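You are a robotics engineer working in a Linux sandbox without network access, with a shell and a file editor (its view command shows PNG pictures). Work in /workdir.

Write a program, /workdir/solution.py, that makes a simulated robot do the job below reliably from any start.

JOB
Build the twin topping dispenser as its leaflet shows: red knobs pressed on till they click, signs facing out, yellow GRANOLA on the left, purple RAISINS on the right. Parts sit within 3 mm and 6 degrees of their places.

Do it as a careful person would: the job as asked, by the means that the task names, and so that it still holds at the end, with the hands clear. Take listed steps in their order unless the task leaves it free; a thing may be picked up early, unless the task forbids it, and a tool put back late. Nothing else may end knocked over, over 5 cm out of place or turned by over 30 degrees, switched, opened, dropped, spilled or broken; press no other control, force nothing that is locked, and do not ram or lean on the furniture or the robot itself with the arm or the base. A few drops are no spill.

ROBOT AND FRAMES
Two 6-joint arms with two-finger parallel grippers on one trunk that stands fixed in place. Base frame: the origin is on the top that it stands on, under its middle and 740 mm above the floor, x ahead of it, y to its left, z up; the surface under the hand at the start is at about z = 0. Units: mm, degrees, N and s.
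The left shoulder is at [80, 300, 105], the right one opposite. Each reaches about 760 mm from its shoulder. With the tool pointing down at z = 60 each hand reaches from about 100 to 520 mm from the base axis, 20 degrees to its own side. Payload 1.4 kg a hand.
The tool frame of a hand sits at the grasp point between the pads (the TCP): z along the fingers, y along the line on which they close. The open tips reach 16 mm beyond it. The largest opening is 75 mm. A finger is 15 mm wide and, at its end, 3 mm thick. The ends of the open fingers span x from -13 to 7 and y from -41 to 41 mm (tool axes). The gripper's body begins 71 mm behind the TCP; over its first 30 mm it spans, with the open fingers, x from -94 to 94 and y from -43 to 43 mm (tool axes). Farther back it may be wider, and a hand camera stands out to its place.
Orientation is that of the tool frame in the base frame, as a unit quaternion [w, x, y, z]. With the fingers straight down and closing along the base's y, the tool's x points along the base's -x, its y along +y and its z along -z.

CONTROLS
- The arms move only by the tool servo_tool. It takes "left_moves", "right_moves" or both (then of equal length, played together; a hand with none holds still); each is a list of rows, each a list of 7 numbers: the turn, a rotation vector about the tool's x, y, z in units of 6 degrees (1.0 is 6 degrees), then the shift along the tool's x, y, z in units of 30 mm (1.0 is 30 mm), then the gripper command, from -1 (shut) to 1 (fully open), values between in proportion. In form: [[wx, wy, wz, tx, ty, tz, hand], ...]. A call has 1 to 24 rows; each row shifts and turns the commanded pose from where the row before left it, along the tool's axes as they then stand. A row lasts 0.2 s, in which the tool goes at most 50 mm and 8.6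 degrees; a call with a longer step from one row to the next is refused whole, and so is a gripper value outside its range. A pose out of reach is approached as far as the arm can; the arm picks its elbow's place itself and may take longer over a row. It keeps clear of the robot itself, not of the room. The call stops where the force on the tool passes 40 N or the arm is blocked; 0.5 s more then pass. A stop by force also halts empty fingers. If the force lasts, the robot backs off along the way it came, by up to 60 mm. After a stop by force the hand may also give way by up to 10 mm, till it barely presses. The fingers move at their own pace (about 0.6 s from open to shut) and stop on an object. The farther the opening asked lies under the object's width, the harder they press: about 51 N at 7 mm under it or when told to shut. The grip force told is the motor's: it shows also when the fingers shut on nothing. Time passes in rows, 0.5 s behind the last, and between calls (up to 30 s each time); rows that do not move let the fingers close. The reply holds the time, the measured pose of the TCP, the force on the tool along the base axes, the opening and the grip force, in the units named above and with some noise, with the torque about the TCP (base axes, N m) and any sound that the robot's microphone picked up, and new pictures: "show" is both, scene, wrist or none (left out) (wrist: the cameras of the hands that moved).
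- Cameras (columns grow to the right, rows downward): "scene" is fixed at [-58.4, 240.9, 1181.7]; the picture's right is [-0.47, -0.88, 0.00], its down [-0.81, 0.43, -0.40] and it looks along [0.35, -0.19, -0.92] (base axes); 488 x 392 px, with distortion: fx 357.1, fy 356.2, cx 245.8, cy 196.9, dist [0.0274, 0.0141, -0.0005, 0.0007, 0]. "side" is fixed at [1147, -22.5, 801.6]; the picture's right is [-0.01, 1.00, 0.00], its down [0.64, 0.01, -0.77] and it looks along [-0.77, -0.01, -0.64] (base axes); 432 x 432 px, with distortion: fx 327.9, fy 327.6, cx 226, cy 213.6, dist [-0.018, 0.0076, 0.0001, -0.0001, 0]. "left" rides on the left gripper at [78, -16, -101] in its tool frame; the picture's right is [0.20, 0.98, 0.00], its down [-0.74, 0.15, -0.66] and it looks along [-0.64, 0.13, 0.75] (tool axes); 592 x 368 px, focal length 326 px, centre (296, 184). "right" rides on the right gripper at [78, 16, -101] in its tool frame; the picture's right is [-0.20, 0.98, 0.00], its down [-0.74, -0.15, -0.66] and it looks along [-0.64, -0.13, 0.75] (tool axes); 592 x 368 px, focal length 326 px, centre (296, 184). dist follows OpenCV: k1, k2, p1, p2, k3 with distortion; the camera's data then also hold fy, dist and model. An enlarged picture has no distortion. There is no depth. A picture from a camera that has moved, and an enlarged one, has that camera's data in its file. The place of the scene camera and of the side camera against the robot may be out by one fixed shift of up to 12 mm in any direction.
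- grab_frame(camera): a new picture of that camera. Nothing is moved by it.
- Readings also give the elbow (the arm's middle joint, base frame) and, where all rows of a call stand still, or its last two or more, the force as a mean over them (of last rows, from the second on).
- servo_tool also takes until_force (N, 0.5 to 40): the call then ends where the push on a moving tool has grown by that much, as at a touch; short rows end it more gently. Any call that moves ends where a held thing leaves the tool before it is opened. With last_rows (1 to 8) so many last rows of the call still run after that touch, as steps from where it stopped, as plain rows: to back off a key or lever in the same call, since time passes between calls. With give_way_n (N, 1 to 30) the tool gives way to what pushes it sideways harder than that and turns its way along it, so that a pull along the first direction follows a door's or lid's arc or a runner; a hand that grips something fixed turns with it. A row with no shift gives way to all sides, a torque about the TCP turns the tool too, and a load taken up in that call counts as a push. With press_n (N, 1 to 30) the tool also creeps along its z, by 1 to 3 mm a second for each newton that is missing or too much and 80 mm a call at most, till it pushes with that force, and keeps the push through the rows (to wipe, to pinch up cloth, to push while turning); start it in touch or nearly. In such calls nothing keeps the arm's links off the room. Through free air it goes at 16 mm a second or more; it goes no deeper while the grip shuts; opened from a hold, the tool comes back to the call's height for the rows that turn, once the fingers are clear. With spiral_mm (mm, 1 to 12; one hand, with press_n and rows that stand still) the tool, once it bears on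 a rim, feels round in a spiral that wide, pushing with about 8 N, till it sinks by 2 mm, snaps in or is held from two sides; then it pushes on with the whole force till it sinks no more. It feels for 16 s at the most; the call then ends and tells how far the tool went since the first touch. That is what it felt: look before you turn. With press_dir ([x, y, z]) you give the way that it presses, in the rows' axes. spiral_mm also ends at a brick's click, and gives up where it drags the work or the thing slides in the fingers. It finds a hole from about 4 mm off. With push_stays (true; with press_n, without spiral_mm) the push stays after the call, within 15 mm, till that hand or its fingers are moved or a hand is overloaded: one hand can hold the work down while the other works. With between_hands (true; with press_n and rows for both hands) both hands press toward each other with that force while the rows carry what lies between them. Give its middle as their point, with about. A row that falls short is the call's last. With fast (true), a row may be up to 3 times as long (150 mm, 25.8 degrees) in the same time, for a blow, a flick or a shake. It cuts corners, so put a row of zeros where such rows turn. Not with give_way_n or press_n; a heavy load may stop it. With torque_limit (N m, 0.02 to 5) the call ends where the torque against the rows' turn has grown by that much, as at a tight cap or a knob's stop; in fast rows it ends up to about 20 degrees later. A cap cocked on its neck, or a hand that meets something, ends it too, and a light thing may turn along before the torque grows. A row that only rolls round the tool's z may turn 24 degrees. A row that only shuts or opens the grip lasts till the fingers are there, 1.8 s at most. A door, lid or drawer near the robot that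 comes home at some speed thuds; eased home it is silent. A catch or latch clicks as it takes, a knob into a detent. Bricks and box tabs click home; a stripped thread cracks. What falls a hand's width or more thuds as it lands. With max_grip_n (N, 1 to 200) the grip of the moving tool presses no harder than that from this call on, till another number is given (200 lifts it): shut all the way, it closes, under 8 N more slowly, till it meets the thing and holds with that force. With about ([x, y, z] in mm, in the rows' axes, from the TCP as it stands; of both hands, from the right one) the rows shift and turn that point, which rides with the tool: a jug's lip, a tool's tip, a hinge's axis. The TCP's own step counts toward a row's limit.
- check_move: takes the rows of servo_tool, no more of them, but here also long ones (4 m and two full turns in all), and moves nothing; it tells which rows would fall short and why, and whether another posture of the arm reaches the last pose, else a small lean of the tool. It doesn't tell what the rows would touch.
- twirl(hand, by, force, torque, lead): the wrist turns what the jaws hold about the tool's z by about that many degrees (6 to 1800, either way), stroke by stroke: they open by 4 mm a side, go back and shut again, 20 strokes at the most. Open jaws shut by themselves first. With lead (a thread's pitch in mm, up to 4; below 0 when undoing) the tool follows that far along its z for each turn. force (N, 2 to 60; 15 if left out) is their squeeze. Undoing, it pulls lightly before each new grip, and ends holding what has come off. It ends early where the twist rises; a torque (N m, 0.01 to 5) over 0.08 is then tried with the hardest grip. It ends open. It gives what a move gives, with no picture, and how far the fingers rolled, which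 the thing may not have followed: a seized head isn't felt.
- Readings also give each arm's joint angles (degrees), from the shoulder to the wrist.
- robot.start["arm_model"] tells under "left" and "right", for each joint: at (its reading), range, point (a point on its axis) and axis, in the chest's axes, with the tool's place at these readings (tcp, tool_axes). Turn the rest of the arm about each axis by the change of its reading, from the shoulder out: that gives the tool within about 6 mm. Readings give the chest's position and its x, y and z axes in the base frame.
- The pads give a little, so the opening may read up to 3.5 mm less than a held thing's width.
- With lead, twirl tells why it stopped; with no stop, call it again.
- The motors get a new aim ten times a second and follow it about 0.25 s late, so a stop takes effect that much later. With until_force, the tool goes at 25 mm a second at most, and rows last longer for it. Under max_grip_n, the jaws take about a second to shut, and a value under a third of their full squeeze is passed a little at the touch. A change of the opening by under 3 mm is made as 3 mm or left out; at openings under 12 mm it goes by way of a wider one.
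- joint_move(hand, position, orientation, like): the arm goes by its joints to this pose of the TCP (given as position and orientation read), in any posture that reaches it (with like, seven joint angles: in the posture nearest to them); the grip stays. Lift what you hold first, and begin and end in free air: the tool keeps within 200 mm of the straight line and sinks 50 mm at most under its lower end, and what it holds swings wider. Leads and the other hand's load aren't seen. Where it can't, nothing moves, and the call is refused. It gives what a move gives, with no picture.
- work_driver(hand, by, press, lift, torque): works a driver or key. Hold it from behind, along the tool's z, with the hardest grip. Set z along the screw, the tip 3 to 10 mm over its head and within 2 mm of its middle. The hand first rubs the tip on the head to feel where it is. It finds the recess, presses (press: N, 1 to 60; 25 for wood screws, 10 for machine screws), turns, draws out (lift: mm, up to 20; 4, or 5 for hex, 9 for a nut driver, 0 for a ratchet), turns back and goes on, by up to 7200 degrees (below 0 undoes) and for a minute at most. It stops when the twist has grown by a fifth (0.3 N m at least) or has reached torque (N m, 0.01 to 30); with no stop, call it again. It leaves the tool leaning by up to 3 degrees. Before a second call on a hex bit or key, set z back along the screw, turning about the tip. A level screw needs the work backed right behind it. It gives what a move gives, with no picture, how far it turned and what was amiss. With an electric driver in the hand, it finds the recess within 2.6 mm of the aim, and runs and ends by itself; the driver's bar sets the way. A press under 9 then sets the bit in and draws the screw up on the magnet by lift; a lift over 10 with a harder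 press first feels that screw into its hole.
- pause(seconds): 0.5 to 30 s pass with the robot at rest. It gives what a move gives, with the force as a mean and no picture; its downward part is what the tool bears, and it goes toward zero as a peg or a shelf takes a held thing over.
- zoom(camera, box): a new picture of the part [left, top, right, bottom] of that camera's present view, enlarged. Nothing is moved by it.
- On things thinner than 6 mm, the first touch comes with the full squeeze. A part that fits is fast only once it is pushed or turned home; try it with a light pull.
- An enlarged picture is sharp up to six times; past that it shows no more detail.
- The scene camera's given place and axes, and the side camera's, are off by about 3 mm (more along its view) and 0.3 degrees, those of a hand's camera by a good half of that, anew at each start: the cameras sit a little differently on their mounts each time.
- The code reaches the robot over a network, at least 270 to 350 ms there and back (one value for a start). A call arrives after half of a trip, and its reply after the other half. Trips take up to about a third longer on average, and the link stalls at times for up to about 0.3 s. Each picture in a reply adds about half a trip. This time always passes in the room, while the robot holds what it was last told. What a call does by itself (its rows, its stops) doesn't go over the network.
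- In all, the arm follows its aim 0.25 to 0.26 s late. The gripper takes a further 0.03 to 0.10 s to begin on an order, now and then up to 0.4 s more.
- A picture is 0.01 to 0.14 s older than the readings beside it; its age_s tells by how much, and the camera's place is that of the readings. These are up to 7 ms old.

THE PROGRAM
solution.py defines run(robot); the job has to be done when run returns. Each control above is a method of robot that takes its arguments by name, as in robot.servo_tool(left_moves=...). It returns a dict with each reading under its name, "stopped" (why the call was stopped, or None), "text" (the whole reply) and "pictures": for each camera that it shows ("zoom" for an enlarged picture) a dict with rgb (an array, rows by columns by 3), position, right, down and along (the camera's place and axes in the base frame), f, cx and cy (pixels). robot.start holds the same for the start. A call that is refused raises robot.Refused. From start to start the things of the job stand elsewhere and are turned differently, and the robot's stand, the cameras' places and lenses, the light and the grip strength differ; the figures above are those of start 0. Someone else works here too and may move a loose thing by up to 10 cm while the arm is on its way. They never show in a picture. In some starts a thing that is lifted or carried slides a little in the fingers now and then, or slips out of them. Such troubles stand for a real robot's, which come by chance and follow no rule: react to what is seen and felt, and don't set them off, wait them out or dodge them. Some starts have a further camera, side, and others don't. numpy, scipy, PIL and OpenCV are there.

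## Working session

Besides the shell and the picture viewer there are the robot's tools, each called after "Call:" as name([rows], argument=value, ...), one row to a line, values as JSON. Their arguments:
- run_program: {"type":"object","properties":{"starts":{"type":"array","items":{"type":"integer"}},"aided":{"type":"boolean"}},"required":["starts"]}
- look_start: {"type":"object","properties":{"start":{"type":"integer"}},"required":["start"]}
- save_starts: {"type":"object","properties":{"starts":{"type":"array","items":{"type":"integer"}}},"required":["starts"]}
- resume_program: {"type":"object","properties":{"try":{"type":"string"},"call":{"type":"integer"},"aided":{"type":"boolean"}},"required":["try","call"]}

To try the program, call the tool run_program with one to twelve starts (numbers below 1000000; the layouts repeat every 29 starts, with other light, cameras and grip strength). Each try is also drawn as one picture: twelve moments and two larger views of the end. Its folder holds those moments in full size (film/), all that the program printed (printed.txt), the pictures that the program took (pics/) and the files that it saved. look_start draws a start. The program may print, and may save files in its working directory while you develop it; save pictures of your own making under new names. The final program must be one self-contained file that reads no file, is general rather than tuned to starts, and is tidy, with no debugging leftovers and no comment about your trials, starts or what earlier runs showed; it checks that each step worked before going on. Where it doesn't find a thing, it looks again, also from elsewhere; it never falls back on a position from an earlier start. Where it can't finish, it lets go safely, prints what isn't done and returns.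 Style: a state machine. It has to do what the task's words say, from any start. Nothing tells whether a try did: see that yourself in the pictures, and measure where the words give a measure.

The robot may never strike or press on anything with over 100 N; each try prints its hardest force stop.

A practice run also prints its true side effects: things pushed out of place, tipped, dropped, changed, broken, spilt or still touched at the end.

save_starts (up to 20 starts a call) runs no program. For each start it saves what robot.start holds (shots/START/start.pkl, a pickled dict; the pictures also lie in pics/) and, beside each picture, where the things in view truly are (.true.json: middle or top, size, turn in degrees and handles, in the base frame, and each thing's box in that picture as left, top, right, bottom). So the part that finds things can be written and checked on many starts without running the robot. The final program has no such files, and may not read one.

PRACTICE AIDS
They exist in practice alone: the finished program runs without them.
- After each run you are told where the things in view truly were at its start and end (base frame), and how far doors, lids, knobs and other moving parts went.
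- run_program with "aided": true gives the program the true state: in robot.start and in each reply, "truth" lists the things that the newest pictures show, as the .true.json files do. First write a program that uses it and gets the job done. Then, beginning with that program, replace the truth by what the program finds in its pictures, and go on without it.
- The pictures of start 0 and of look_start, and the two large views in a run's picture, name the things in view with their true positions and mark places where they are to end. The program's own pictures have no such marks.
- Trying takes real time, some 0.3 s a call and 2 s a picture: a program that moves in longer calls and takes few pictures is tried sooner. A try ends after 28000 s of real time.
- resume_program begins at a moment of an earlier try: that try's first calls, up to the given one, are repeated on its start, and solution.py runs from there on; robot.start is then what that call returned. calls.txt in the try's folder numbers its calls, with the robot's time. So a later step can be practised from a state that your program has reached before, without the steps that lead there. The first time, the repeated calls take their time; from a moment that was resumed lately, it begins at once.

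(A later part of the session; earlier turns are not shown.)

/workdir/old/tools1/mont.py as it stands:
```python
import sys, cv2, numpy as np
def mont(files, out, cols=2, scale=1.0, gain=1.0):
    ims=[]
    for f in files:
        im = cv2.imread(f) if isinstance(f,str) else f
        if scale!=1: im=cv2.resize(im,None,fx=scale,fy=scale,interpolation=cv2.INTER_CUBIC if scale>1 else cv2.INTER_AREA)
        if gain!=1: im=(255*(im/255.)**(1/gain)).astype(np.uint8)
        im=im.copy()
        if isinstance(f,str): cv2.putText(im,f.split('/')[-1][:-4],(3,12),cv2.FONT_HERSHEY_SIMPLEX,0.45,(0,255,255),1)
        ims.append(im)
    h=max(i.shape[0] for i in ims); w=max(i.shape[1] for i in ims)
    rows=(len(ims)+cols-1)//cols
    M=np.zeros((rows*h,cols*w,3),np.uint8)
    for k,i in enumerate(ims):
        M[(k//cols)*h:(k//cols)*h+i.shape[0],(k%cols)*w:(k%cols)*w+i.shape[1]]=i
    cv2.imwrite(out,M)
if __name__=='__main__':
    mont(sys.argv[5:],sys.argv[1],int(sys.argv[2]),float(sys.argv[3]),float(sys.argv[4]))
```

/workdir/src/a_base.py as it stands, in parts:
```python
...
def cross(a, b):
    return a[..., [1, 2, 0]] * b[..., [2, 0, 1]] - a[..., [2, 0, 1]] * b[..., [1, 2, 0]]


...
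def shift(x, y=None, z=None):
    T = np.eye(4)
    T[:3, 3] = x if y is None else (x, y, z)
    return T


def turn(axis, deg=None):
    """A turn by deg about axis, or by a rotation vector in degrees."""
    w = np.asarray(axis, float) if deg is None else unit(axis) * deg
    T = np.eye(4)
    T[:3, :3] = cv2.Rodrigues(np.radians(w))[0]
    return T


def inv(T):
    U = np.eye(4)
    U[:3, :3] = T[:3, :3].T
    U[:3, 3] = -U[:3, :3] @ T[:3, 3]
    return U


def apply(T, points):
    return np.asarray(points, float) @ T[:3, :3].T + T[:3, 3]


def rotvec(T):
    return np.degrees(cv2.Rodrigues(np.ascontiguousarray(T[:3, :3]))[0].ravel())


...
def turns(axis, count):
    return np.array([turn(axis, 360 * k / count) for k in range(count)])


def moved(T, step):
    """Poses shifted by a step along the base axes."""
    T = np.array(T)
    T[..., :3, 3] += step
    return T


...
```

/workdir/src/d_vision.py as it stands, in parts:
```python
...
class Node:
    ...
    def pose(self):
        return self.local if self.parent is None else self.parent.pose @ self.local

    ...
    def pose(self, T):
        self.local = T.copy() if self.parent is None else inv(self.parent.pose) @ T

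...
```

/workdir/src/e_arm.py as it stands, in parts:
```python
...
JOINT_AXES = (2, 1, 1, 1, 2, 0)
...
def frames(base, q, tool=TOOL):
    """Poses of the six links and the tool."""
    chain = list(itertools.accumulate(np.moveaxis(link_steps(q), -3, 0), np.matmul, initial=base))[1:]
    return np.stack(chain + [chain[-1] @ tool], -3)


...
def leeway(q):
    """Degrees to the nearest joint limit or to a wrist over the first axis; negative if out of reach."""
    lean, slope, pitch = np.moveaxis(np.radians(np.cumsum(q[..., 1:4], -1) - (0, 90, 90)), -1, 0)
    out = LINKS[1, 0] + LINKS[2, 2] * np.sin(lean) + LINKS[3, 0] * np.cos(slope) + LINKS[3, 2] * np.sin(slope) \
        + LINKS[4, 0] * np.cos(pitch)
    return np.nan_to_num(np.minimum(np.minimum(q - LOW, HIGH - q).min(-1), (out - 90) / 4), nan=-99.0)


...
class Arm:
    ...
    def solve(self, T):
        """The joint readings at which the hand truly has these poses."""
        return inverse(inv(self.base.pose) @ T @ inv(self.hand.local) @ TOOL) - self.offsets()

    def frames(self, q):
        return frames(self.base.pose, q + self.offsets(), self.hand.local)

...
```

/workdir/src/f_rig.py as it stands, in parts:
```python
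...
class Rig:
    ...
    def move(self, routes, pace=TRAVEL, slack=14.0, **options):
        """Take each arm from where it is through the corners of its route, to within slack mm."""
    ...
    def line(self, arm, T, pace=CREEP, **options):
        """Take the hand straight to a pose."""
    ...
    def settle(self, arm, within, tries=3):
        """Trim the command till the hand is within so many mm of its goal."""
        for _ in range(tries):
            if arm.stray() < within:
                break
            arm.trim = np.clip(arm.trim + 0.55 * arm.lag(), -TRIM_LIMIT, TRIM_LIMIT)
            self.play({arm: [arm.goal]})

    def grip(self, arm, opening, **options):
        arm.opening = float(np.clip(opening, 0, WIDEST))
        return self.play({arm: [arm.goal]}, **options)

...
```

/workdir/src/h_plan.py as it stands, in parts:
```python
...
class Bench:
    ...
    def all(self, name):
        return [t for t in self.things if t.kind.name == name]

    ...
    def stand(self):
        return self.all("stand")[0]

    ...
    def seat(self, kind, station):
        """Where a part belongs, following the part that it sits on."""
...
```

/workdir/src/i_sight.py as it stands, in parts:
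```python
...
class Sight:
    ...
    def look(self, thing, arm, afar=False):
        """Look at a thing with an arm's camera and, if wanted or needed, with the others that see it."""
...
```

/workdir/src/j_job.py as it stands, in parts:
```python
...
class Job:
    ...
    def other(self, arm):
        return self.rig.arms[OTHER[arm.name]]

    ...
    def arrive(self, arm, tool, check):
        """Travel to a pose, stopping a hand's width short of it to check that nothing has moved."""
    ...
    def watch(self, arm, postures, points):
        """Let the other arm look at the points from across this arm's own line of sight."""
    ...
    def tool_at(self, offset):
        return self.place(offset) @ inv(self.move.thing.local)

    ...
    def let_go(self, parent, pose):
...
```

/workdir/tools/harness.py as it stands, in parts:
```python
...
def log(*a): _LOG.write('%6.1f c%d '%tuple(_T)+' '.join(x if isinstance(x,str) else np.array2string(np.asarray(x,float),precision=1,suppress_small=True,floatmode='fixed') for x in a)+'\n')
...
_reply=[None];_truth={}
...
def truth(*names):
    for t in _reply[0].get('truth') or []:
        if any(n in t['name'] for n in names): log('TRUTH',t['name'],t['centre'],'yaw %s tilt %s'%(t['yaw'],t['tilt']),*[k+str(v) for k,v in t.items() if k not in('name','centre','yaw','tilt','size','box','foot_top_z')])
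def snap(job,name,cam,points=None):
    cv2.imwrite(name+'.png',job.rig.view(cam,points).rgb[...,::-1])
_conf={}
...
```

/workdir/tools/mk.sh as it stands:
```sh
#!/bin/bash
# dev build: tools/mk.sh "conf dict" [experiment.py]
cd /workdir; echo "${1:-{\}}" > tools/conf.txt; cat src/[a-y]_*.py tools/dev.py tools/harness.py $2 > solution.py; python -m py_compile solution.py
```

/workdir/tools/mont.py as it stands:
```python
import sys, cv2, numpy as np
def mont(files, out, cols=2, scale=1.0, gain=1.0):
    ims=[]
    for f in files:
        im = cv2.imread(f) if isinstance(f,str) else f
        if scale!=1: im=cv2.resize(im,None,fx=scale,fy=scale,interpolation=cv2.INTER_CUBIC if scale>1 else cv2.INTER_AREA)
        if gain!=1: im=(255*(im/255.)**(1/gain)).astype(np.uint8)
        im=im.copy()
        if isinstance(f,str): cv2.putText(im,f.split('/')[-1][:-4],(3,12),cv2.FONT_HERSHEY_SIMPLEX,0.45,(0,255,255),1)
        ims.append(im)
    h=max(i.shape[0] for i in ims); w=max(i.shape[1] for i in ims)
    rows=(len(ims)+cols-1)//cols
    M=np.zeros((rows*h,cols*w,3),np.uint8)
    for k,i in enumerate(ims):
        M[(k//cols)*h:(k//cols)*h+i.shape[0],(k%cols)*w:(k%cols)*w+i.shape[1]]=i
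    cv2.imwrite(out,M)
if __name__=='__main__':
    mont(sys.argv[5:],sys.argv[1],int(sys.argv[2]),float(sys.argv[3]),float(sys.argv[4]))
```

```bash
cd /workdir
cat > tools/x3.py <<'EOF'
KP=np.array([80,80,80,10,10,10.])
def jac(arm,q,point):
    F=arm.frames(q);ax=np.array([F[k,:3,a] for k,a in enumerate(JOINT_AXES)])
    return ax,cross(ax,point-F[:6,:3,3])/1000
def experiment(job):
    rig=job.rig;b=job.bench;R=b.stand.pose[:3,:3]
    if job.move.arm.load is not None:
        arm,knob=job.move.arm,job.move.thing
        for y in (-17,-11,-6): rig.line(arm,job.tool_at(np.array([0,y,0.])),6)
        rig.settle(arm,1,1)
        job.let_go(b.stand,knob.pose);job.sight.look(knob,arm,afar=True)
    knob=job.move.thing;wheel=[t for t in b.all('wheel') if t.station==knob.station][0]
    A=b.seat(wheel.kind,knob.station);A=moved(A,(wheel.pose-A)[:3,3])
    w=62.;front=np.array([0,-69.5,0]);tau=np.degrees(np.arcsin(14.5/w));best=None
    for arm in job.arms:
      for flip in turns(Z,2):
        for psi in _conf['psi']:
            F=turn(X,tau)@turn(Y,180+psi)@flip;rear=front+w*turn(X,tau)[:3,1]
            T=A@shift(rear-36*turn(X,tau)[:3,1])@F@shift(0.5,0,-16)
            q=arm.solve(np.array([T,moved(T,30*Z)]));c=leeway(q).min();log(arm.name,psi,'%.0f'%c,q[0])
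            if best is None or c>best[0]: best=c,arm,T
    _,arm,T=best;arm.opening=72.
    job.watch(arm,[arm.solve(T),arm.solve(moved(T,30*Z))],apply(knob.pose,knob.shape.skin))
    job.arrive(arm,moved(T,30*Z),lambda:None);rig.settle(arm,1.5,2);job.sight.look(knob,arm,afar=True)
    rig.line(arm,moved(T,8*Z));rig.settle(arm,1,2)
    box=knob.middle+R@(0,30,5)+55*np.vstack([np.eye(3),-np.eye(3)]);other=job.other(arm).name
    def show(tag):
        r=_reply[0]
        log(tag,'tool',(arm.hand.pose-T)[:3,3]@R,'turn',rotvec(arm.hand.pose@inv(T))@R,'F',arm.force@R,'gap %.1f grip %.1f'%(arm.gap,r[arm.name+'_grip_force']),'|',' '.join(l for l in r['text'].split('\n') if 'heard' in l)[:150])
        return 'snap' in r['text']
    def pics(n):
        snap(job,'s%d_a'%n,'side',box);truth('stand','knob','wheel');snap(job,'s%d_b'%n,other,box)
    rig.line(arm,T,6);show('down');pics(0)
    q0=arm.goal;ax,lin=jac(arm,q0,apply(A,rear))
    for f in _conf['forces']:
        rig.move({arm:[q0+np.degrees(lin@(-f*Z)/KP)]},6,slack=200);show('f=%d'%f)
    pics(1)
    for g in _conf['gaps']:
        rig.grip(arm,g,max_grip_n=_conf['grip']);s=show('g=%d'%g)
    pics(2)
    rig.grip(arm,72);show('open')
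    rig.move({arm:[q0]},9,slack=200);show('back');rig.line(arm,moved(T,30*Z));pics(3)
EOF
tools/mk.sh "dict(resume='/workdir/runs/020_start3/job_end.pkl',tmax=400,psi=[0],forces=[8,16,24,30],gaps=[65,62,59,56,53],grip=32)" tools/x3.py
```

```text
(no output)
```

Call:
resume_program(try="020_start3", call=1034, aided=true)

```text
start 3: the program ran to its end; ended at 1396 s after 37 calls; force stops 0; side effects: none; picture: runs/026_start3/film.png
truly, at the start (base frame, mm): dispenser stand middle [233.0, 67.0, 54.0], turned -177.0 degrees; catch pan middle [385.0, 440.0, 11.0], turned 174.0 degrees; black chute middle [185.0, 254.0, 19.0], turned 143.0 degrees; wheel housing middle [377.0, 317.0, 20.0], turned -92.0 degrees; paddle wheel middle [466.0, 188.0, 21.0], turned -81.0 degrees; clear hopper middle [555.0, 510.0, 53.0], turned -149.0 degrees; granola sign middle [437.0, 72.0, 22.0], turned -67.0 degrees; hopper cover middle [485.0, 295.0, 16.0], turned -90.0 degrees; catch pan middle [326.0, -196.0, 11.0], turned -105.0 degrees; black chute middle [277.0, -83.0, 19.0], turned 52.0 degrees; wheel housing middle [178.0, -160.0, 20.0], turned -173.0 degrees; paddle wheel middle [482.0, -14.0, 21.0], turned -85.0 degrees; clear hopper middle [455.0, -343.0, 53.0], turned -122.0 degrees; raisins sign middle [484.0, 93.0, 22.0], turned -67.0 degrees; hopper cover middle [485.0, -115.0, 16.0], turned -90.0 degrees; red knob middle [203.0, 373.0, 15.0], turned 22.0 degrees
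truly, at the end (base frame, mm): dispenser stand middle [231.0, 67.0, 54.0], turned -177.0 degrees; catch pan middle [164.0, 91.0, 21.0], turned -176.0 degrees; black chute middle [296.0, 70.0, 76.0], turned 176.0 degrees; wheel housing middle [165.0, 63.0, 115.0], turned -177.0 degrees; paddle wheel middle [165.0, 75.0, 127.0], turned -177.0 degrees; clear hopper middle [555.0, 510.0, 53.0], turned -149.0 degrees; granola sign middle [437.0, 72.0, 22.0], turned -67.0 degrees; hopper cover middle [485.0, 295.0, 16.0], turned -90.0 degrees; catch pan middle [295.0, 99.0, 21.0], turned -176.0 degrees; black chute middle [166.0, 62.0, 76.0], turned 109.0 degrees; wheel housing middle [297.0, 71.0, 115.0], turned -176.0 degrees; paddle wheel middle [297.0, 80.0, 127.0], turned -176.0 degrees; clear hopper middle [455.0, -343.0, 53.0], turned -122.0 degrees; raisins sign middle [484.0, 93.0, 22.0], turned -67.0 degrees; hopper cover middle [485.0, -115.0, 16.0], turned -90.0 degrees; red knob middle [309.0, 103.0, 35.0], turned 10.0 degrees
placed 9 cpu 2 calls 1071
```

```bash
cd /workdir; grep -v "TRUTH wheel hous\|TRUTH paddle wheel \[1\|red knob \[ 226\|END\|  mv\|HEARD" runs/026_start3/log.txt | cut -c8-200 | sed 's/  */ /g' | tail -50; python tools/mont.py v/a.png 4 .8 1.2 runs/026_start3/s?_a.png runs/026_start3/s?_b.png
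```

```text
c1042 CHANGE [-1.5 -3.4 0.7 0.8 -0.7 -0.7]
c1042 look1 le+ri+sc 0.4s d [-0.4 -2.7 -0.1 0.2 0.3 1.7] *237/0.44 sta 421/0.65 whe 359/0.27
c1042 left 0.0 -16 [-35.5 -10.7 110.0 71.6 -14.2 134.9]
c1042 left 0.0 9 [-25.1 5.0 95.0 72.8 -15.5 -34.7]
c1042 right 0.0 -99 [ 67.4 nan nan nan -5.1 -118.3]
c1042 right 0.0 -99 [59.2 nan nan nan -6.8 53.7]
c1049 look2 le+ri+sc 0.4s d [-0.0 -0.2 0.0 0.1 0.0 -0.1] *228/0.55 sta 265/0.61 whe 466/0.28
c1051 down tool [-2.0 0.9 5.6] turn [ 0.8 1.1 -0.0] F [-1.0 -0.6 2.8] gap 71.8 grip 0.1 | 
c1052 TRUTH dispenser stand [231.0 67.0 54.0] yaw -177.0 tilt 0
c1052 TRUTH paddle wheel [296.0 79.0 127.0] yaw -176.0 tilt 90
c1052 TRUTH red knob [293.0 124.0 126.0] yaw 10.0 tilt 96
c1054 f=8 tool [-7.9 -3.2 -5.4] turn [-1.4 1.7 0.3] F [-0.6 -1.2 5.3] gap 72.1 grip 0.9 | heard: thud
c1055 f=16 tool [-8.1 -3.8 -6.4] turn [-1.9 1.7 0.3] F [-1.2 0.9 13.6] gap 72.1 grip 1.2 | 
c1056 f=24 tool [-8.2 -4.6 -7.8] turn [-2.2 1.7 0.4] F [-1.1 -0.7 19.5] gap 72.4 grip 2.0 | 
c1057 f=30 tool [ -7.9 -6.0 -11.4] turn [-2.9 1.2 0.3] F [-2.2 0.2 25.1] gap 72.4 grip 2.2 | 
c1058 TRUTH dispenser stand [231.0 67.0 54.0] yaw -177.0 tilt 0
c1058 TRUTH paddle wheel [295.0 79.0 127.0] yaw -177.0 tilt 90
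c1058 TRUTH red knob [309.0 103.0 35.0] yaw 10.0 tilt 90
c1060 g=65 tool [ -7.8 -3.9 -11.4] turn [-2.7 1.1 0.6] F [-2.0 1.8 25.3] gap 65.9 grip 3.4 | 
c1061 g=62 tool [ -8.4 -3.4 -11.5] turn [-2.4 1.2 0.8] F [-0.8 0.5 22.7] gap 62.4 grip 3.0 | 
c1062 g=59 tool [ -8.7 -2.7 -11.4] turn [-2.3 1.2 0.8] F [-2.0 0.9 25.2] gap 59.9 grip 3.6 | 
c1063 g=56 tool [ -8.7 -2.0 -11.0] turn [-2.1 1.2 0.9] F [-0.9 1.0 24.1] gap 56.4 grip 3.4 | 
c1064 g=53 tool [ -8.9 -1.6 -11.0] turn [-2.0 1.1 0.8] F [-1.5 1.4 24.2] gap 54.0 grip 3.9 | 
c1065 TRUTH dispenser stand [231.0 67.0 54.0] yaw -177.0 tilt 0
c1065 TRUTH paddle wheel [295.0 83.0 127.0] yaw -177.0 tilt 91
c1065 TRUTH red knob [309.0 103.0 35.0] yaw 10.0 tilt 90
c1067 open tool [ -8.0 -8.3 -11.8] turn [-3.9 1.4 0.8] F [-2.1 -0.3 24.9] gap 72.4 grip 1.9 | 
c1068 back tool [-4.6 -0.3 0.8] turn [-0.1 1.0 0.5] F [ 0.0 0.1 -0.9] gap 72.1 grip 0.0 | 
c1070 TRUTH dispenser stand [231.0 67.0 54.0] yaw -177.0 tilt 0
c1070 TRUTH paddle wheel [297.0 80.0 127.0] yaw -176.0 tilt 90
c1070 TRUTH red knob [309.0 103.0 35.0] yaw 10.0 tilt 90
```

View /workdir/v/a.png

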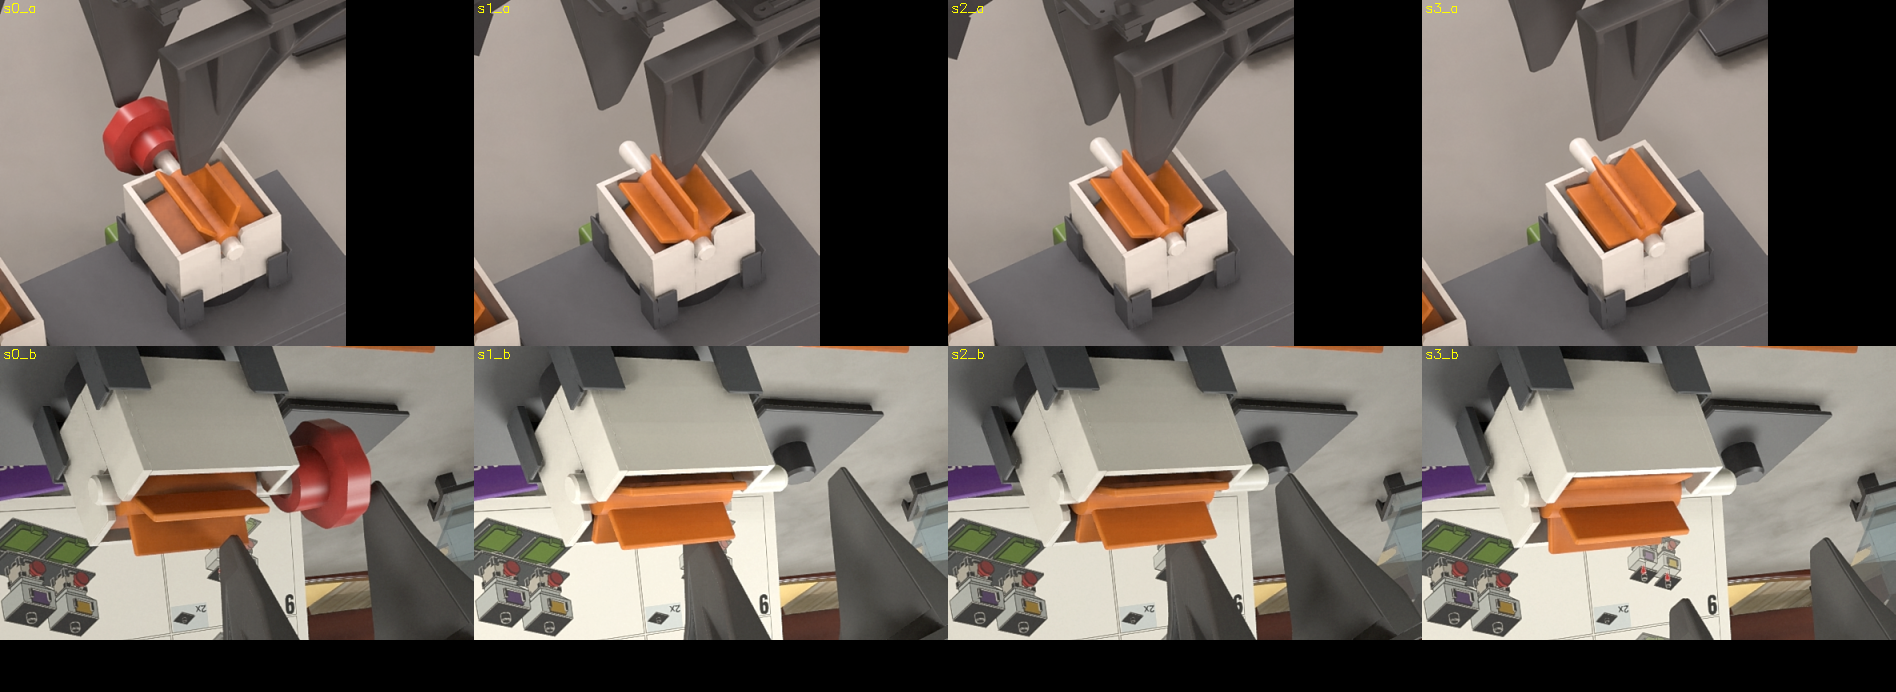

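```bash
cd /workdir; wc -l src/*.py tools/*.py | tail -40
```

```text
   120 src/a_base.py
   168 src/b_shape.py
   134 src/c_models.py
   336 src/d_vision.py
   195 src/e_arm.py
   201 src/f_rig.py
   127 src/g_kinds.py
   363 src/h_plan.py
   236 src/i_sight.py
   445 src/j_job.py
    10 tools/c1.py
    23 tools/dev.py
   121 tools/harness.py
    16 tools/ld.py
     8 tools/lib.py
    14 tools/lk.py
    18 tools/mont.py
     6 tools/sub.py
    19 tools/t1.py
    20 tools/t2.py
    34 tools/t3.py
    30 tools/t4.py
    16 tools/t5.py
    26 tools/t6.py
     9 tools/t7.py
     8 tools/t8.py
     5 tools/t9.py
    14 tools/x1.py
    24 tools/x2.py
    42 tools/x3.py
  2788 total
```

```bash
cd /workdir; cat src/a_base.py src/b_shape.py src/c_models.py
```

```text
"""Builds the twin topping dispenser with a two-armed robot. Units: mm, degrees, N."""
import itertools
import re

import cv2
import numpy as np
from scipy import ndimage
from scipy.spatial import ConvexHull

cv2.setNumThreads(1)

# ---------------------------------------------------------------- poses

X, Y, Z = np.eye(3)
SIDE = {"left": 1, "right": -1}
OTHER = {"left": "right", "right": "left"}


def unit(v):
    v = np.asarray(v, float)
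    return v / np.maximum(np.linalg.norm(v, axis=-1, keepdims=True), 1e-12)


def norm(v):
    return float(np.linalg.norm(v))


def cross(a, b):
    return a[..., [1, 2, 0]] * b[..., [2, 0, 1]] - a[..., [2, 0, 1]] * b[..., [1, 2, 0]]


def wrap(deg, period=360.0):
    return (deg + period / 2) % period - period / 2


def shift(x, y=None, z=None):
    T = np.eye(4)
    T[:3, 3] = x if y is None else (x, y, z)
    return T


def turn(axis, deg=None):
    """A turn by deg about axis, or by a rotation vector in degrees."""
    w = np.asarray(axis, float) if deg is None else unit(axis) * deg
    T = np.eye(4)
    T[:3, :3] = cv2.Rodrigues(np.radians(w))[0]
    return T


def inv(T):
    U = np.eye(4)
    U[:3, :3] = T[:3, :3].T
    U[:3, 3] = -U[:3, :3] @ T[:3, 3]
    return U


def apply(T, points):
    return np.asarray(points, float) @ T[:3, :3].T + T[:3, 3]


def rotvec(T):
    return np.degrees(cv2.Rodrigues(np.ascontiguousarray(T[:3, :3]))[0].ravel())


def twist(T):
    """The six numbers of a pose: rotation vector, then shift."""
    return np.concatenate([rotvec(T), T[:3, 3]])


def untwist(d):
    T = turn(d[:3])
    T[:3, 3] = d[3:]
    return T


def mirror(x=1, y=1):
    return np.diag([x, y, 1.0, 1.0])


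def turns(axis, count):
    return np.array([turn(axis, 360 * k / count) for k in range(count)])


def moved(T, step):
    """Poses shifted by a step along the base axes."""
    T = np.array(T)
    T[..., :3, 3] += step
    return T


def flat(x, y, yaw, z=0.0):
    return shift(x, y, z) @ turn(Z, yaw)


def yaw_of(T):
    return float(np.degrees(np.arctan2(T[1, 0], T[0, 0])))


def apart(A, B):
    """Distance and angle between two poses."""
    return norm(A[:3, 3] - B[:3, 3]), norm(rotvec(inv(A) @ B))


def blend(A, B, s):
    T = A @ turn(rotvec(inv(A) @ B) * s)
    T[:3, 3] = A[:3, 3] + s * (B[:3, 3] - A[:3, 3])
    return T


def axes_pose(point, x, y, z):
    U, _, Vt = np.linalg.svd(np.column_stack([x, y, z]))
    T = shift(point)
    T[:3, :3] = U @ Vt
    return T


def quaternion_pose(point, q):
    w, v = q[0], np.array(q[1:])
    return shift(point) @ turn(v, 2 * np.degrees(np.arctan2(norm(v), w)))


# ---------------------------------------------------------------- shapes

EDGE_STEP = 2.0
FIELD_BORDER = 36.0


def box_corners(x, y, z):
    return np.array(list(itertools.product(x, y, z)), float)


def prism(outline, axis, span):
    """Corners of an outline in the two other axes, drawn out along one axis."""
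    return np.array([np.insert(np.array(p, float), axis, s) for p in outline for s in span])


def swept(profile, sides, stretch=(0, 0)):
    """For each point (r, z) of a profile, its places around the z axis."""
    spokes = (turn(Z, 180 / sides) @ turns(Z, sides))[:, :2, 0]
    return np.array([np.c_[r * spokes + np.sign(spokes) * stretch, np.full(sides, z)] for r, z in profile])


def spread_out(points, count):
    """So many of the points, each as far as can be from those before."""
    chosen = [int(np.argmax(np.linalg.norm(points - points.mean(0), axis=1)))]
    distance = np.full(len(points), np.inf)
    while len(chosen) < count:
        distance = np.minimum(distance, np.linalg.norm(points - points[chosen[-1]], axis=1))
        chosen.append(int(np.argmax(distance)))
    return points[chosen]


class Shape:
    """A rigid thing made of convex pieces. It knows its edges, what it hides and how far away it is."""

    def __init__(self, tint=None):
        self.tint = tint
        self.corners, self.lines, self.pieces, self.inner = [], [], [], []

    def piece(self, corners, at=None, clear=False, edges=True, tinted=True):
        corners = corners if at is None else apply(at, corners)
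        hull = ConvexHull(corners)
        planes = hull.equations
        self.pieces.append((np.unique(planes.round(5), axis=0), not clear, corners))
        if tinted:
            mix = np.random.default_rng(len(self.pieces)).dirichlet([0.3] * len(corners), int(hull.area / 40) + 1)
            self.inner.extend(mix @ corners)
        first = len(self.corners)
        self.corners.extend(corners)
        for face, others in enumerate(hull.neighbors if edges else []):
            for k, other in enumerate(others):
                n1, n2 = planes[face, :3], planes[other, :3]
                if face < other and n1 @ n2 < 0.9999:
                    i, j = np.delete(hull.simplices[face], k) + first
                    self.lines.append((i, j, n1, n2, n1 @ n2 > 0.94, clear, True))

    def box(self, x, y, z, **how):
        self.piece(box_corners(x, y, z), **how)

    def lathe(self, profile, at=None, sides=24, stretch=(0, 0)):
        """Edges of a body of revolution, its quarters drawn apart by stretch. The profile (r, z) runs with the
        material on its left; where it bends by little, only the outline shows."""
        at = np.eye(4) if at is None else at
        first = len(self.corners)
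        self.corners.extend(apply(at, swept(profile, sides, stretch).reshape(-1, 3)))
        run = unit(np.diff(profile, axis=0))

        def normal(band, k):
            a = (k + 1) * 2 * np.pi / sides
            return at[:3, :3] @ (run[band, 1] * np.cos(a), run[band, 1] * np.sin(a), -run[band, 0])

        for band, k in itertools.product(range(len(run)), range(sides)):
            i = first + band * sides + k
            if band:
                j, rounded = first + band * sides + (k + 1) % sides, run[band - 1] @ run[band] > 0.85
                self.lines.append((i, j, normal(band - 1, k), normal(band, k), rounded, False, False))
            if run[band, 1] > 0.2:
                self.lines.append((i, i + sides, normal(band, k - 1), normal(band, k), True, False, False))

    def rod(self, radius, span, at=None, tinted=True):
        """The body of a round piece whose edges come from lathe."""
        self.piece(swept([(radius - 0.1, z) for z in span], 16).reshape(-1, 3), at, edges=False, tinted=tinted)

    def ring(self, profile, sides=12, stretch=(0, 0)):
        """The body of a hollow round piece with a convex profile (r, z)."""
        points = swept(profile, sides, stretch)
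        for k in range(sides):
            self.piece(points[:, [k - 1, k]].reshape(-1, 3), edges=False)

    def finish(self):
        V = np.array(self.corners)
        self.lower, self.upper = V.min(0), V.max(0)
        self.middle, self.radius = (self.lower + self.upper) / 2, norm(self.upper - self.lower) / 2
        self.hull = V[ConvexHull(V).vertices]
        opaque = [p for p in self.pieces if p[1]]
        self.hiders = [p[0].astype(np.float32) for p in opaque]
        self.hider_middles = np.array([(p[2].max(0) + p[2].min(0)) / 2 for p in opaque])
        self.hider_radii = np.array([norm(np.ptp(p[2], axis=0)) / 2 for p in opaque])
        self.sample_edges(V)
        self.skin = spread_out(np.vstack([self.points, self.inner]), int(15 + 0.7 * self.radius))
        self.inner = np.random.default_rng(0).permutation(np.array(self.inner))[:40]
        self.sample_distances()
        return self

    def sample_edges(self, V):
        """Put points along the edges, leaving out those that are seams or lie inside."""
        i, j, n1, n2, smooth, clear, hulled = (np.array(c) for c in zip(*self.lines))
        length = np.linalg.norm(V[i] - V[j], axis=1)
        count = np.where(length < 1.2, 0, np.maximum(1, length // EDGE_STEP)).astype(int)
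        line = np.repeat(np.arange(len(i)), count)
        along = (np.concatenate([np.arange(c) for c in count]) + 0.5) / count[line]
        points = V[i[line]] + along[:, None] * (V[j] - V[i])[line]
        run, out = unit(V[j] - V[i])[line], unit(n1 + n2)[line]
        angles = np.radians(np.arange(3, 360, 10))[:, None, None]
        ring = points + 0.12 * (np.cos(angles) * out + np.sin(angles) * cross(run, out))
        filled = np.zeros(ring.shape[:2], bool)
        for planes, _, corners in self.pieces:
            near = np.all((points > corners.min(0) - 0.2) & (points < corners.max(0) + 0.2), axis=1)
            filled[:, near] |= (ring[:, near] @ planes[:, :3].T + planes[:, 3]).max(-1) < 1e-4
        share = filled.mean(0)
        keep = ~hulled[line] | (np.abs(share - 0.5) > 0.04) & (share < 0.9) | smooth[line] & (share < 0.55)
        hollow = hulled[line] & (share > 0.55)
        free = -(filled * 1.0 - 0.5)[:, :, None] * (ring - points)
        out = np.where(hollow[:, None], unit(free.sum(0)), out)
        self.points, self.run, self.out, self.hollow = points[keep], run[keep], out[keep], hollow[keep]
        self.line, self.along = line[keep], along[keep]
        self.n1, self.n2, self.smooth, self.clear = (a[self.line] for a in (n1, n2, smooth, clear))
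        self.rank = (np.arange(len(self.line)) * 0.618034) % 1

    def sample_distances(self):
        """A grid of distances: from the pieces' faces close by, from the nearest filled cell farther off."""
        self.cell = float(np.clip(self.radius / 45, 2.0, 7.0))
        self.origin = self.lower - FIELD_BORDER
        size = ((self.upper + FIELD_BORDER - self.origin) / self.cell).astype(int) + 2
        near = np.full(size, 99, np.float32)
        for planes, _, corners in self.pieces:
            low, high = (((c - self.origin) / self.cell).astype(int) for c in (corners.min(0), corners.max(0)))
            part = tuple(slice(a - 3, b + 5) for a, b in zip(low, high))
            grid = np.moveaxis(np.mgrid[part], 0, -1) * self.cell + self.origin
            near[part] = np.minimum(near[part], (grid @ planes[:, :3].T + planes[:, 3]).max(-1))
        far = ndimage.distance_transform_edt(near > 0.5 * self.cell).astype(np.float32) * self.cell
        self.field = np.where(near < 2 * self.cell, np.where(far > near + self.cell, far - 0.5 * self.cell, near), far)

    def distance(self, points):
        """How far points in the shape's own frame are from it."""
        near = np.clip(points, self.origin, self.upper + FIELD_BORDER)
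        cells = np.moveaxis((near - self.origin) / self.cell, -1, 0)
        return ndimage.map_coordinates(self.field, cells, order=1) + np.linalg.norm(points - near, axis=-1)

    def hides(self, eye, points):
        """Which of the points lie behind this shape as seen from the eye, all in its own frame."""
        hidden = np.zeros(len(points), bool)
        rays = (points - eye).astype(np.float32)
        reach = np.linalg.norm(rays, axis=1)
        offset = self.hider_middles - eye
        ahead = offset @ (rays / reach[:, None]).T
        radii = self.hider_radii[:, None]
        close = ((offset ** 2).sum(1)[:, None] - ahead ** 2 < radii ** 2) & (ahead - radii < reach)
        for k in np.flatnonzero(close.any(1)):
            which = np.flatnonzero(close[k] & ~hidden)
            planes = self.hiders[k]
            rate = planes[:, :3] @ rays[which].T
            rate[np.abs(rate) < 1e-6] = 1e-6
            meet = -(planes[:, :3] @ eye + planes[:, 3]).astype(np.float32)[:, None] / rate
            enter = np.where(rate < 0, meet, 0).max(0, initial=0)
            hidden[which] = enter < np.where(rate > 0, meet, 1).min(0, initial=1)
        return hidden


# ---------------------------------------------------------------- the things of the job
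# In its own frame each stands as in the finished dispenser, with the front toward -y.

STATIONS = (-66.0, 66.0)
ALONG_Y = turn(X, 90)
BOTH_SIDES = (mirror(1), mirror(-1))


def corner_plates(shape, foot, tip, bevel, **how):
    """Eight bevelled plates that take the corners of a housing between them."""
    outline = [(30, foot), (32.5, foot), (32.5, tip), (32.2, tip), (30, bevel)]
    at = how.pop("at", np.eye(4))
    for quarter, side in itertools.product(turns(Z, 4), BOTH_SIDES):
        shape.piece(prism(outline, 1, (18.8, 32.5)), at @ quarter @ side, **how)


def stand_shape():
    s = Shape("dark")
    s.box((-130, 130), (-78, 78), (0, 9))
    s.box((-130, 130), (52, 60), (9, 77))
    s.box((-130, 130), (-36, 60), (77, 85))
    for x in STATIONS:
        at = shift(x, 0, 0)
        s.lathe([(24, 85), (23.15, 85), (23.15, 77)], at)
        s.box((-36, 36), (36, 50), (9, 17.3), at=at)
        for side in BOTH_SIDES:
            s.piece(prism([(41.7, 50), (46.7, 50), (46.7, -62), (45.7, -62), (41.7, -50.5)], 2, (9, 15)), at @ side)
        corner_plates(s, 85, 108, 104.8, at=at)
    return s.finish()


def pan_shape():
    s, stretch = Shape("green"), (33.1, 47.6)
    s.box((-37.5, 37.5), (-52, 52), (0.1, 2.3), edges=False)
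    s.ring([(4.9, 1), (6.4, 1), (6.9, 2.1), (6.9, 14.8), (6.3, 15.7), (5.4, 15.7), (4.9, 14.8)], 8, stretch)
    s.lathe([(0, 0), (5, 0), (6, 0.27), (6.73, 1), (7, 2), (7, 14.8), (6.84, 15.4), (6.4, 15.84), (5.8, 16), (5.2, 15.84),
             (4.76, 15.4), (4.6, 14.8), (4.6, 2.7), (0, 2.4)], None, 16, stretch)
    s.box((-13.6, 13.6), (-70.3, -54.4), (6, 21.5))
    return s.finish()


def chute_shape():
    s = Shape("dark")
    s.lathe([(18.5, 0), (21.7, 0), (21.7, 27.6), (28.5, 27.6), (28.5, 38), (25.2, 38), (18.5, 27.5), (18.5, 0)])
    s.ring([(19.3, 0), (21.6, 0), (21.6, 27.6), (19.3, 27.6)])
    s.ring([(19.3, 27.6), (28.4, 27.6), (28.4, 38), (26.2, 38)])
    return s.finish()


def housing_shape():
    s = Shape("white")
    for half in turns(Z, 2):
        s.box((26, 29), (-29, 29), (0, 40), at=half)
        s.box((-5.5, 5.5), (26, 29), (0, 27.2), at=half)
        for side in BOTH_SIDES:
            s.piece(prism([(26, 0), (26, 40), (7.3, 40), (5.5, 36.8), (5.5, 0)], 1, (26, 29)), half @ side)
    return s.finish()


def wheel_shape():
    s = Shape("orange")
    s.lathe([(0, -31.5), (3.8, -31.5), (5, -30), (5, -24.6), (8.9, -24.6), (8.9, 24.6), (5, 24.6), (5, 51),
             (3.8, 52.5), (0, 52.5)], ALONG_Y)
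    s.rod(8.9, (-24.6, 24.6), ALONG_Y)
    s.rod(5, (-30, 51), ALONG_Y, tinted=False)
    for sixth in turns(Y, 6):
        s.box((8.5, 22.9), (-22, 22), (-1, 1), at=sixth)
    return s.finish()


def knob_shape():
    s = Shape("red")
    s.lathe([(0, 0), (11.7, 0), (11.7, 16), (20.4, 16), (20.4, 27.3), (19, 29), (0, 29)])
    s.rod(11.7, (0, 16))
    s.rod(20.2, (16, 27.3))
    s.rod(18.8, (27.3, 29))
    return s.finish()


def hopper_shape():
    s = Shape("clear")
    funnel = np.array([(a - d, b * (a - d), z) for a, z in ((29, 27.7), (48, 49.5)) for d in (0, 2.5) for b in (-1, 1)])
    for quarter in turns(Z, 4):
        s.box((45.5, 48), (-48, 45.5), (49.5, 106), at=quarter, clear=True)
        s.piece(funnel, quarter, clear=True)
        s.box((26.5, 29), (-29, 26.5), (15, 27.7), at=quarter, clear=True, tinted=False)
        s.box((26, 32.5), (-32.5, 26), (12, 15), at=quarter, tinted=False)
    corner_plates(s, 12, 0, 3, tinted=False)
    s.box((-30, 30), (-55.8, -48), (61, 64), tinted=False)
    for side in BOTH_SIDES:
        s.box((26.7, 30), (-54, -48), (64, 92.3), at=side, tinted=False)
        s.box((21.6, 30), (-55.8, -54), (64, 92.3), at=side, tinted=False)
    return s.finish()


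def sign_shape(tint):
    s = Shape(tint)
    s.box((-25, 25), (-2, 2), (0, 36))
    return s.finish()


def cover_shape():
    s = Shape("dark")
    s.box((-48, 48), (-48, 48), (7, 10.2))
    s.box((-42.7, 42.7), (-42.7, 42.7), (0, 7))
    s.lathe([(12.7, 10.2), (11.7, 10.2), (11.7, 29), (10.4, 31), (0, 31)])
    s.rod(11.7, (10.2, 29))
    return s.finish()


def rack_shape():
    s = Shape("dark")
    s.box((-34.5, 34.5), (-42, 42), (0, 3.6))
    for y, side in itertools.product((-26, 26), (1, -1)):
        rail = [(2.5, 3.6), (6.7, 3.6), (6.7, 13.2), (3.8, 13.2), (2.5, 11.3)]
        s.piece(prism(rail, 0, (-28.8, 28.8)), shift(0, y, 0) @ mirror(1, side))
    return s.finish()


def leaflet_shape():
    s = Shape("white")
    s.box((-210, 210), (0, 2), (0, 297), at=turn(X, -30))
    s.piece(prism([(8, 0), (210, 0), (130, 205)], 0, (-140, 140)), edges=False, tinted=False)
    return s.finish()


def finger_shape():
    """A finger, somewhat enlarged, as it hides things from the hand's camera."""
    s = Shape()
    tip = [(x, y, 17.5) for x in (-12, 9) for y in (-1.5, 6)]
    s.piece(np.array(tip + [(x, y, -60) for x in (-88, 12) for y in (-2, 32)], float))
    s.box((-100, 12), (-40, 32), (-72, -57))
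    return s.finish()
```

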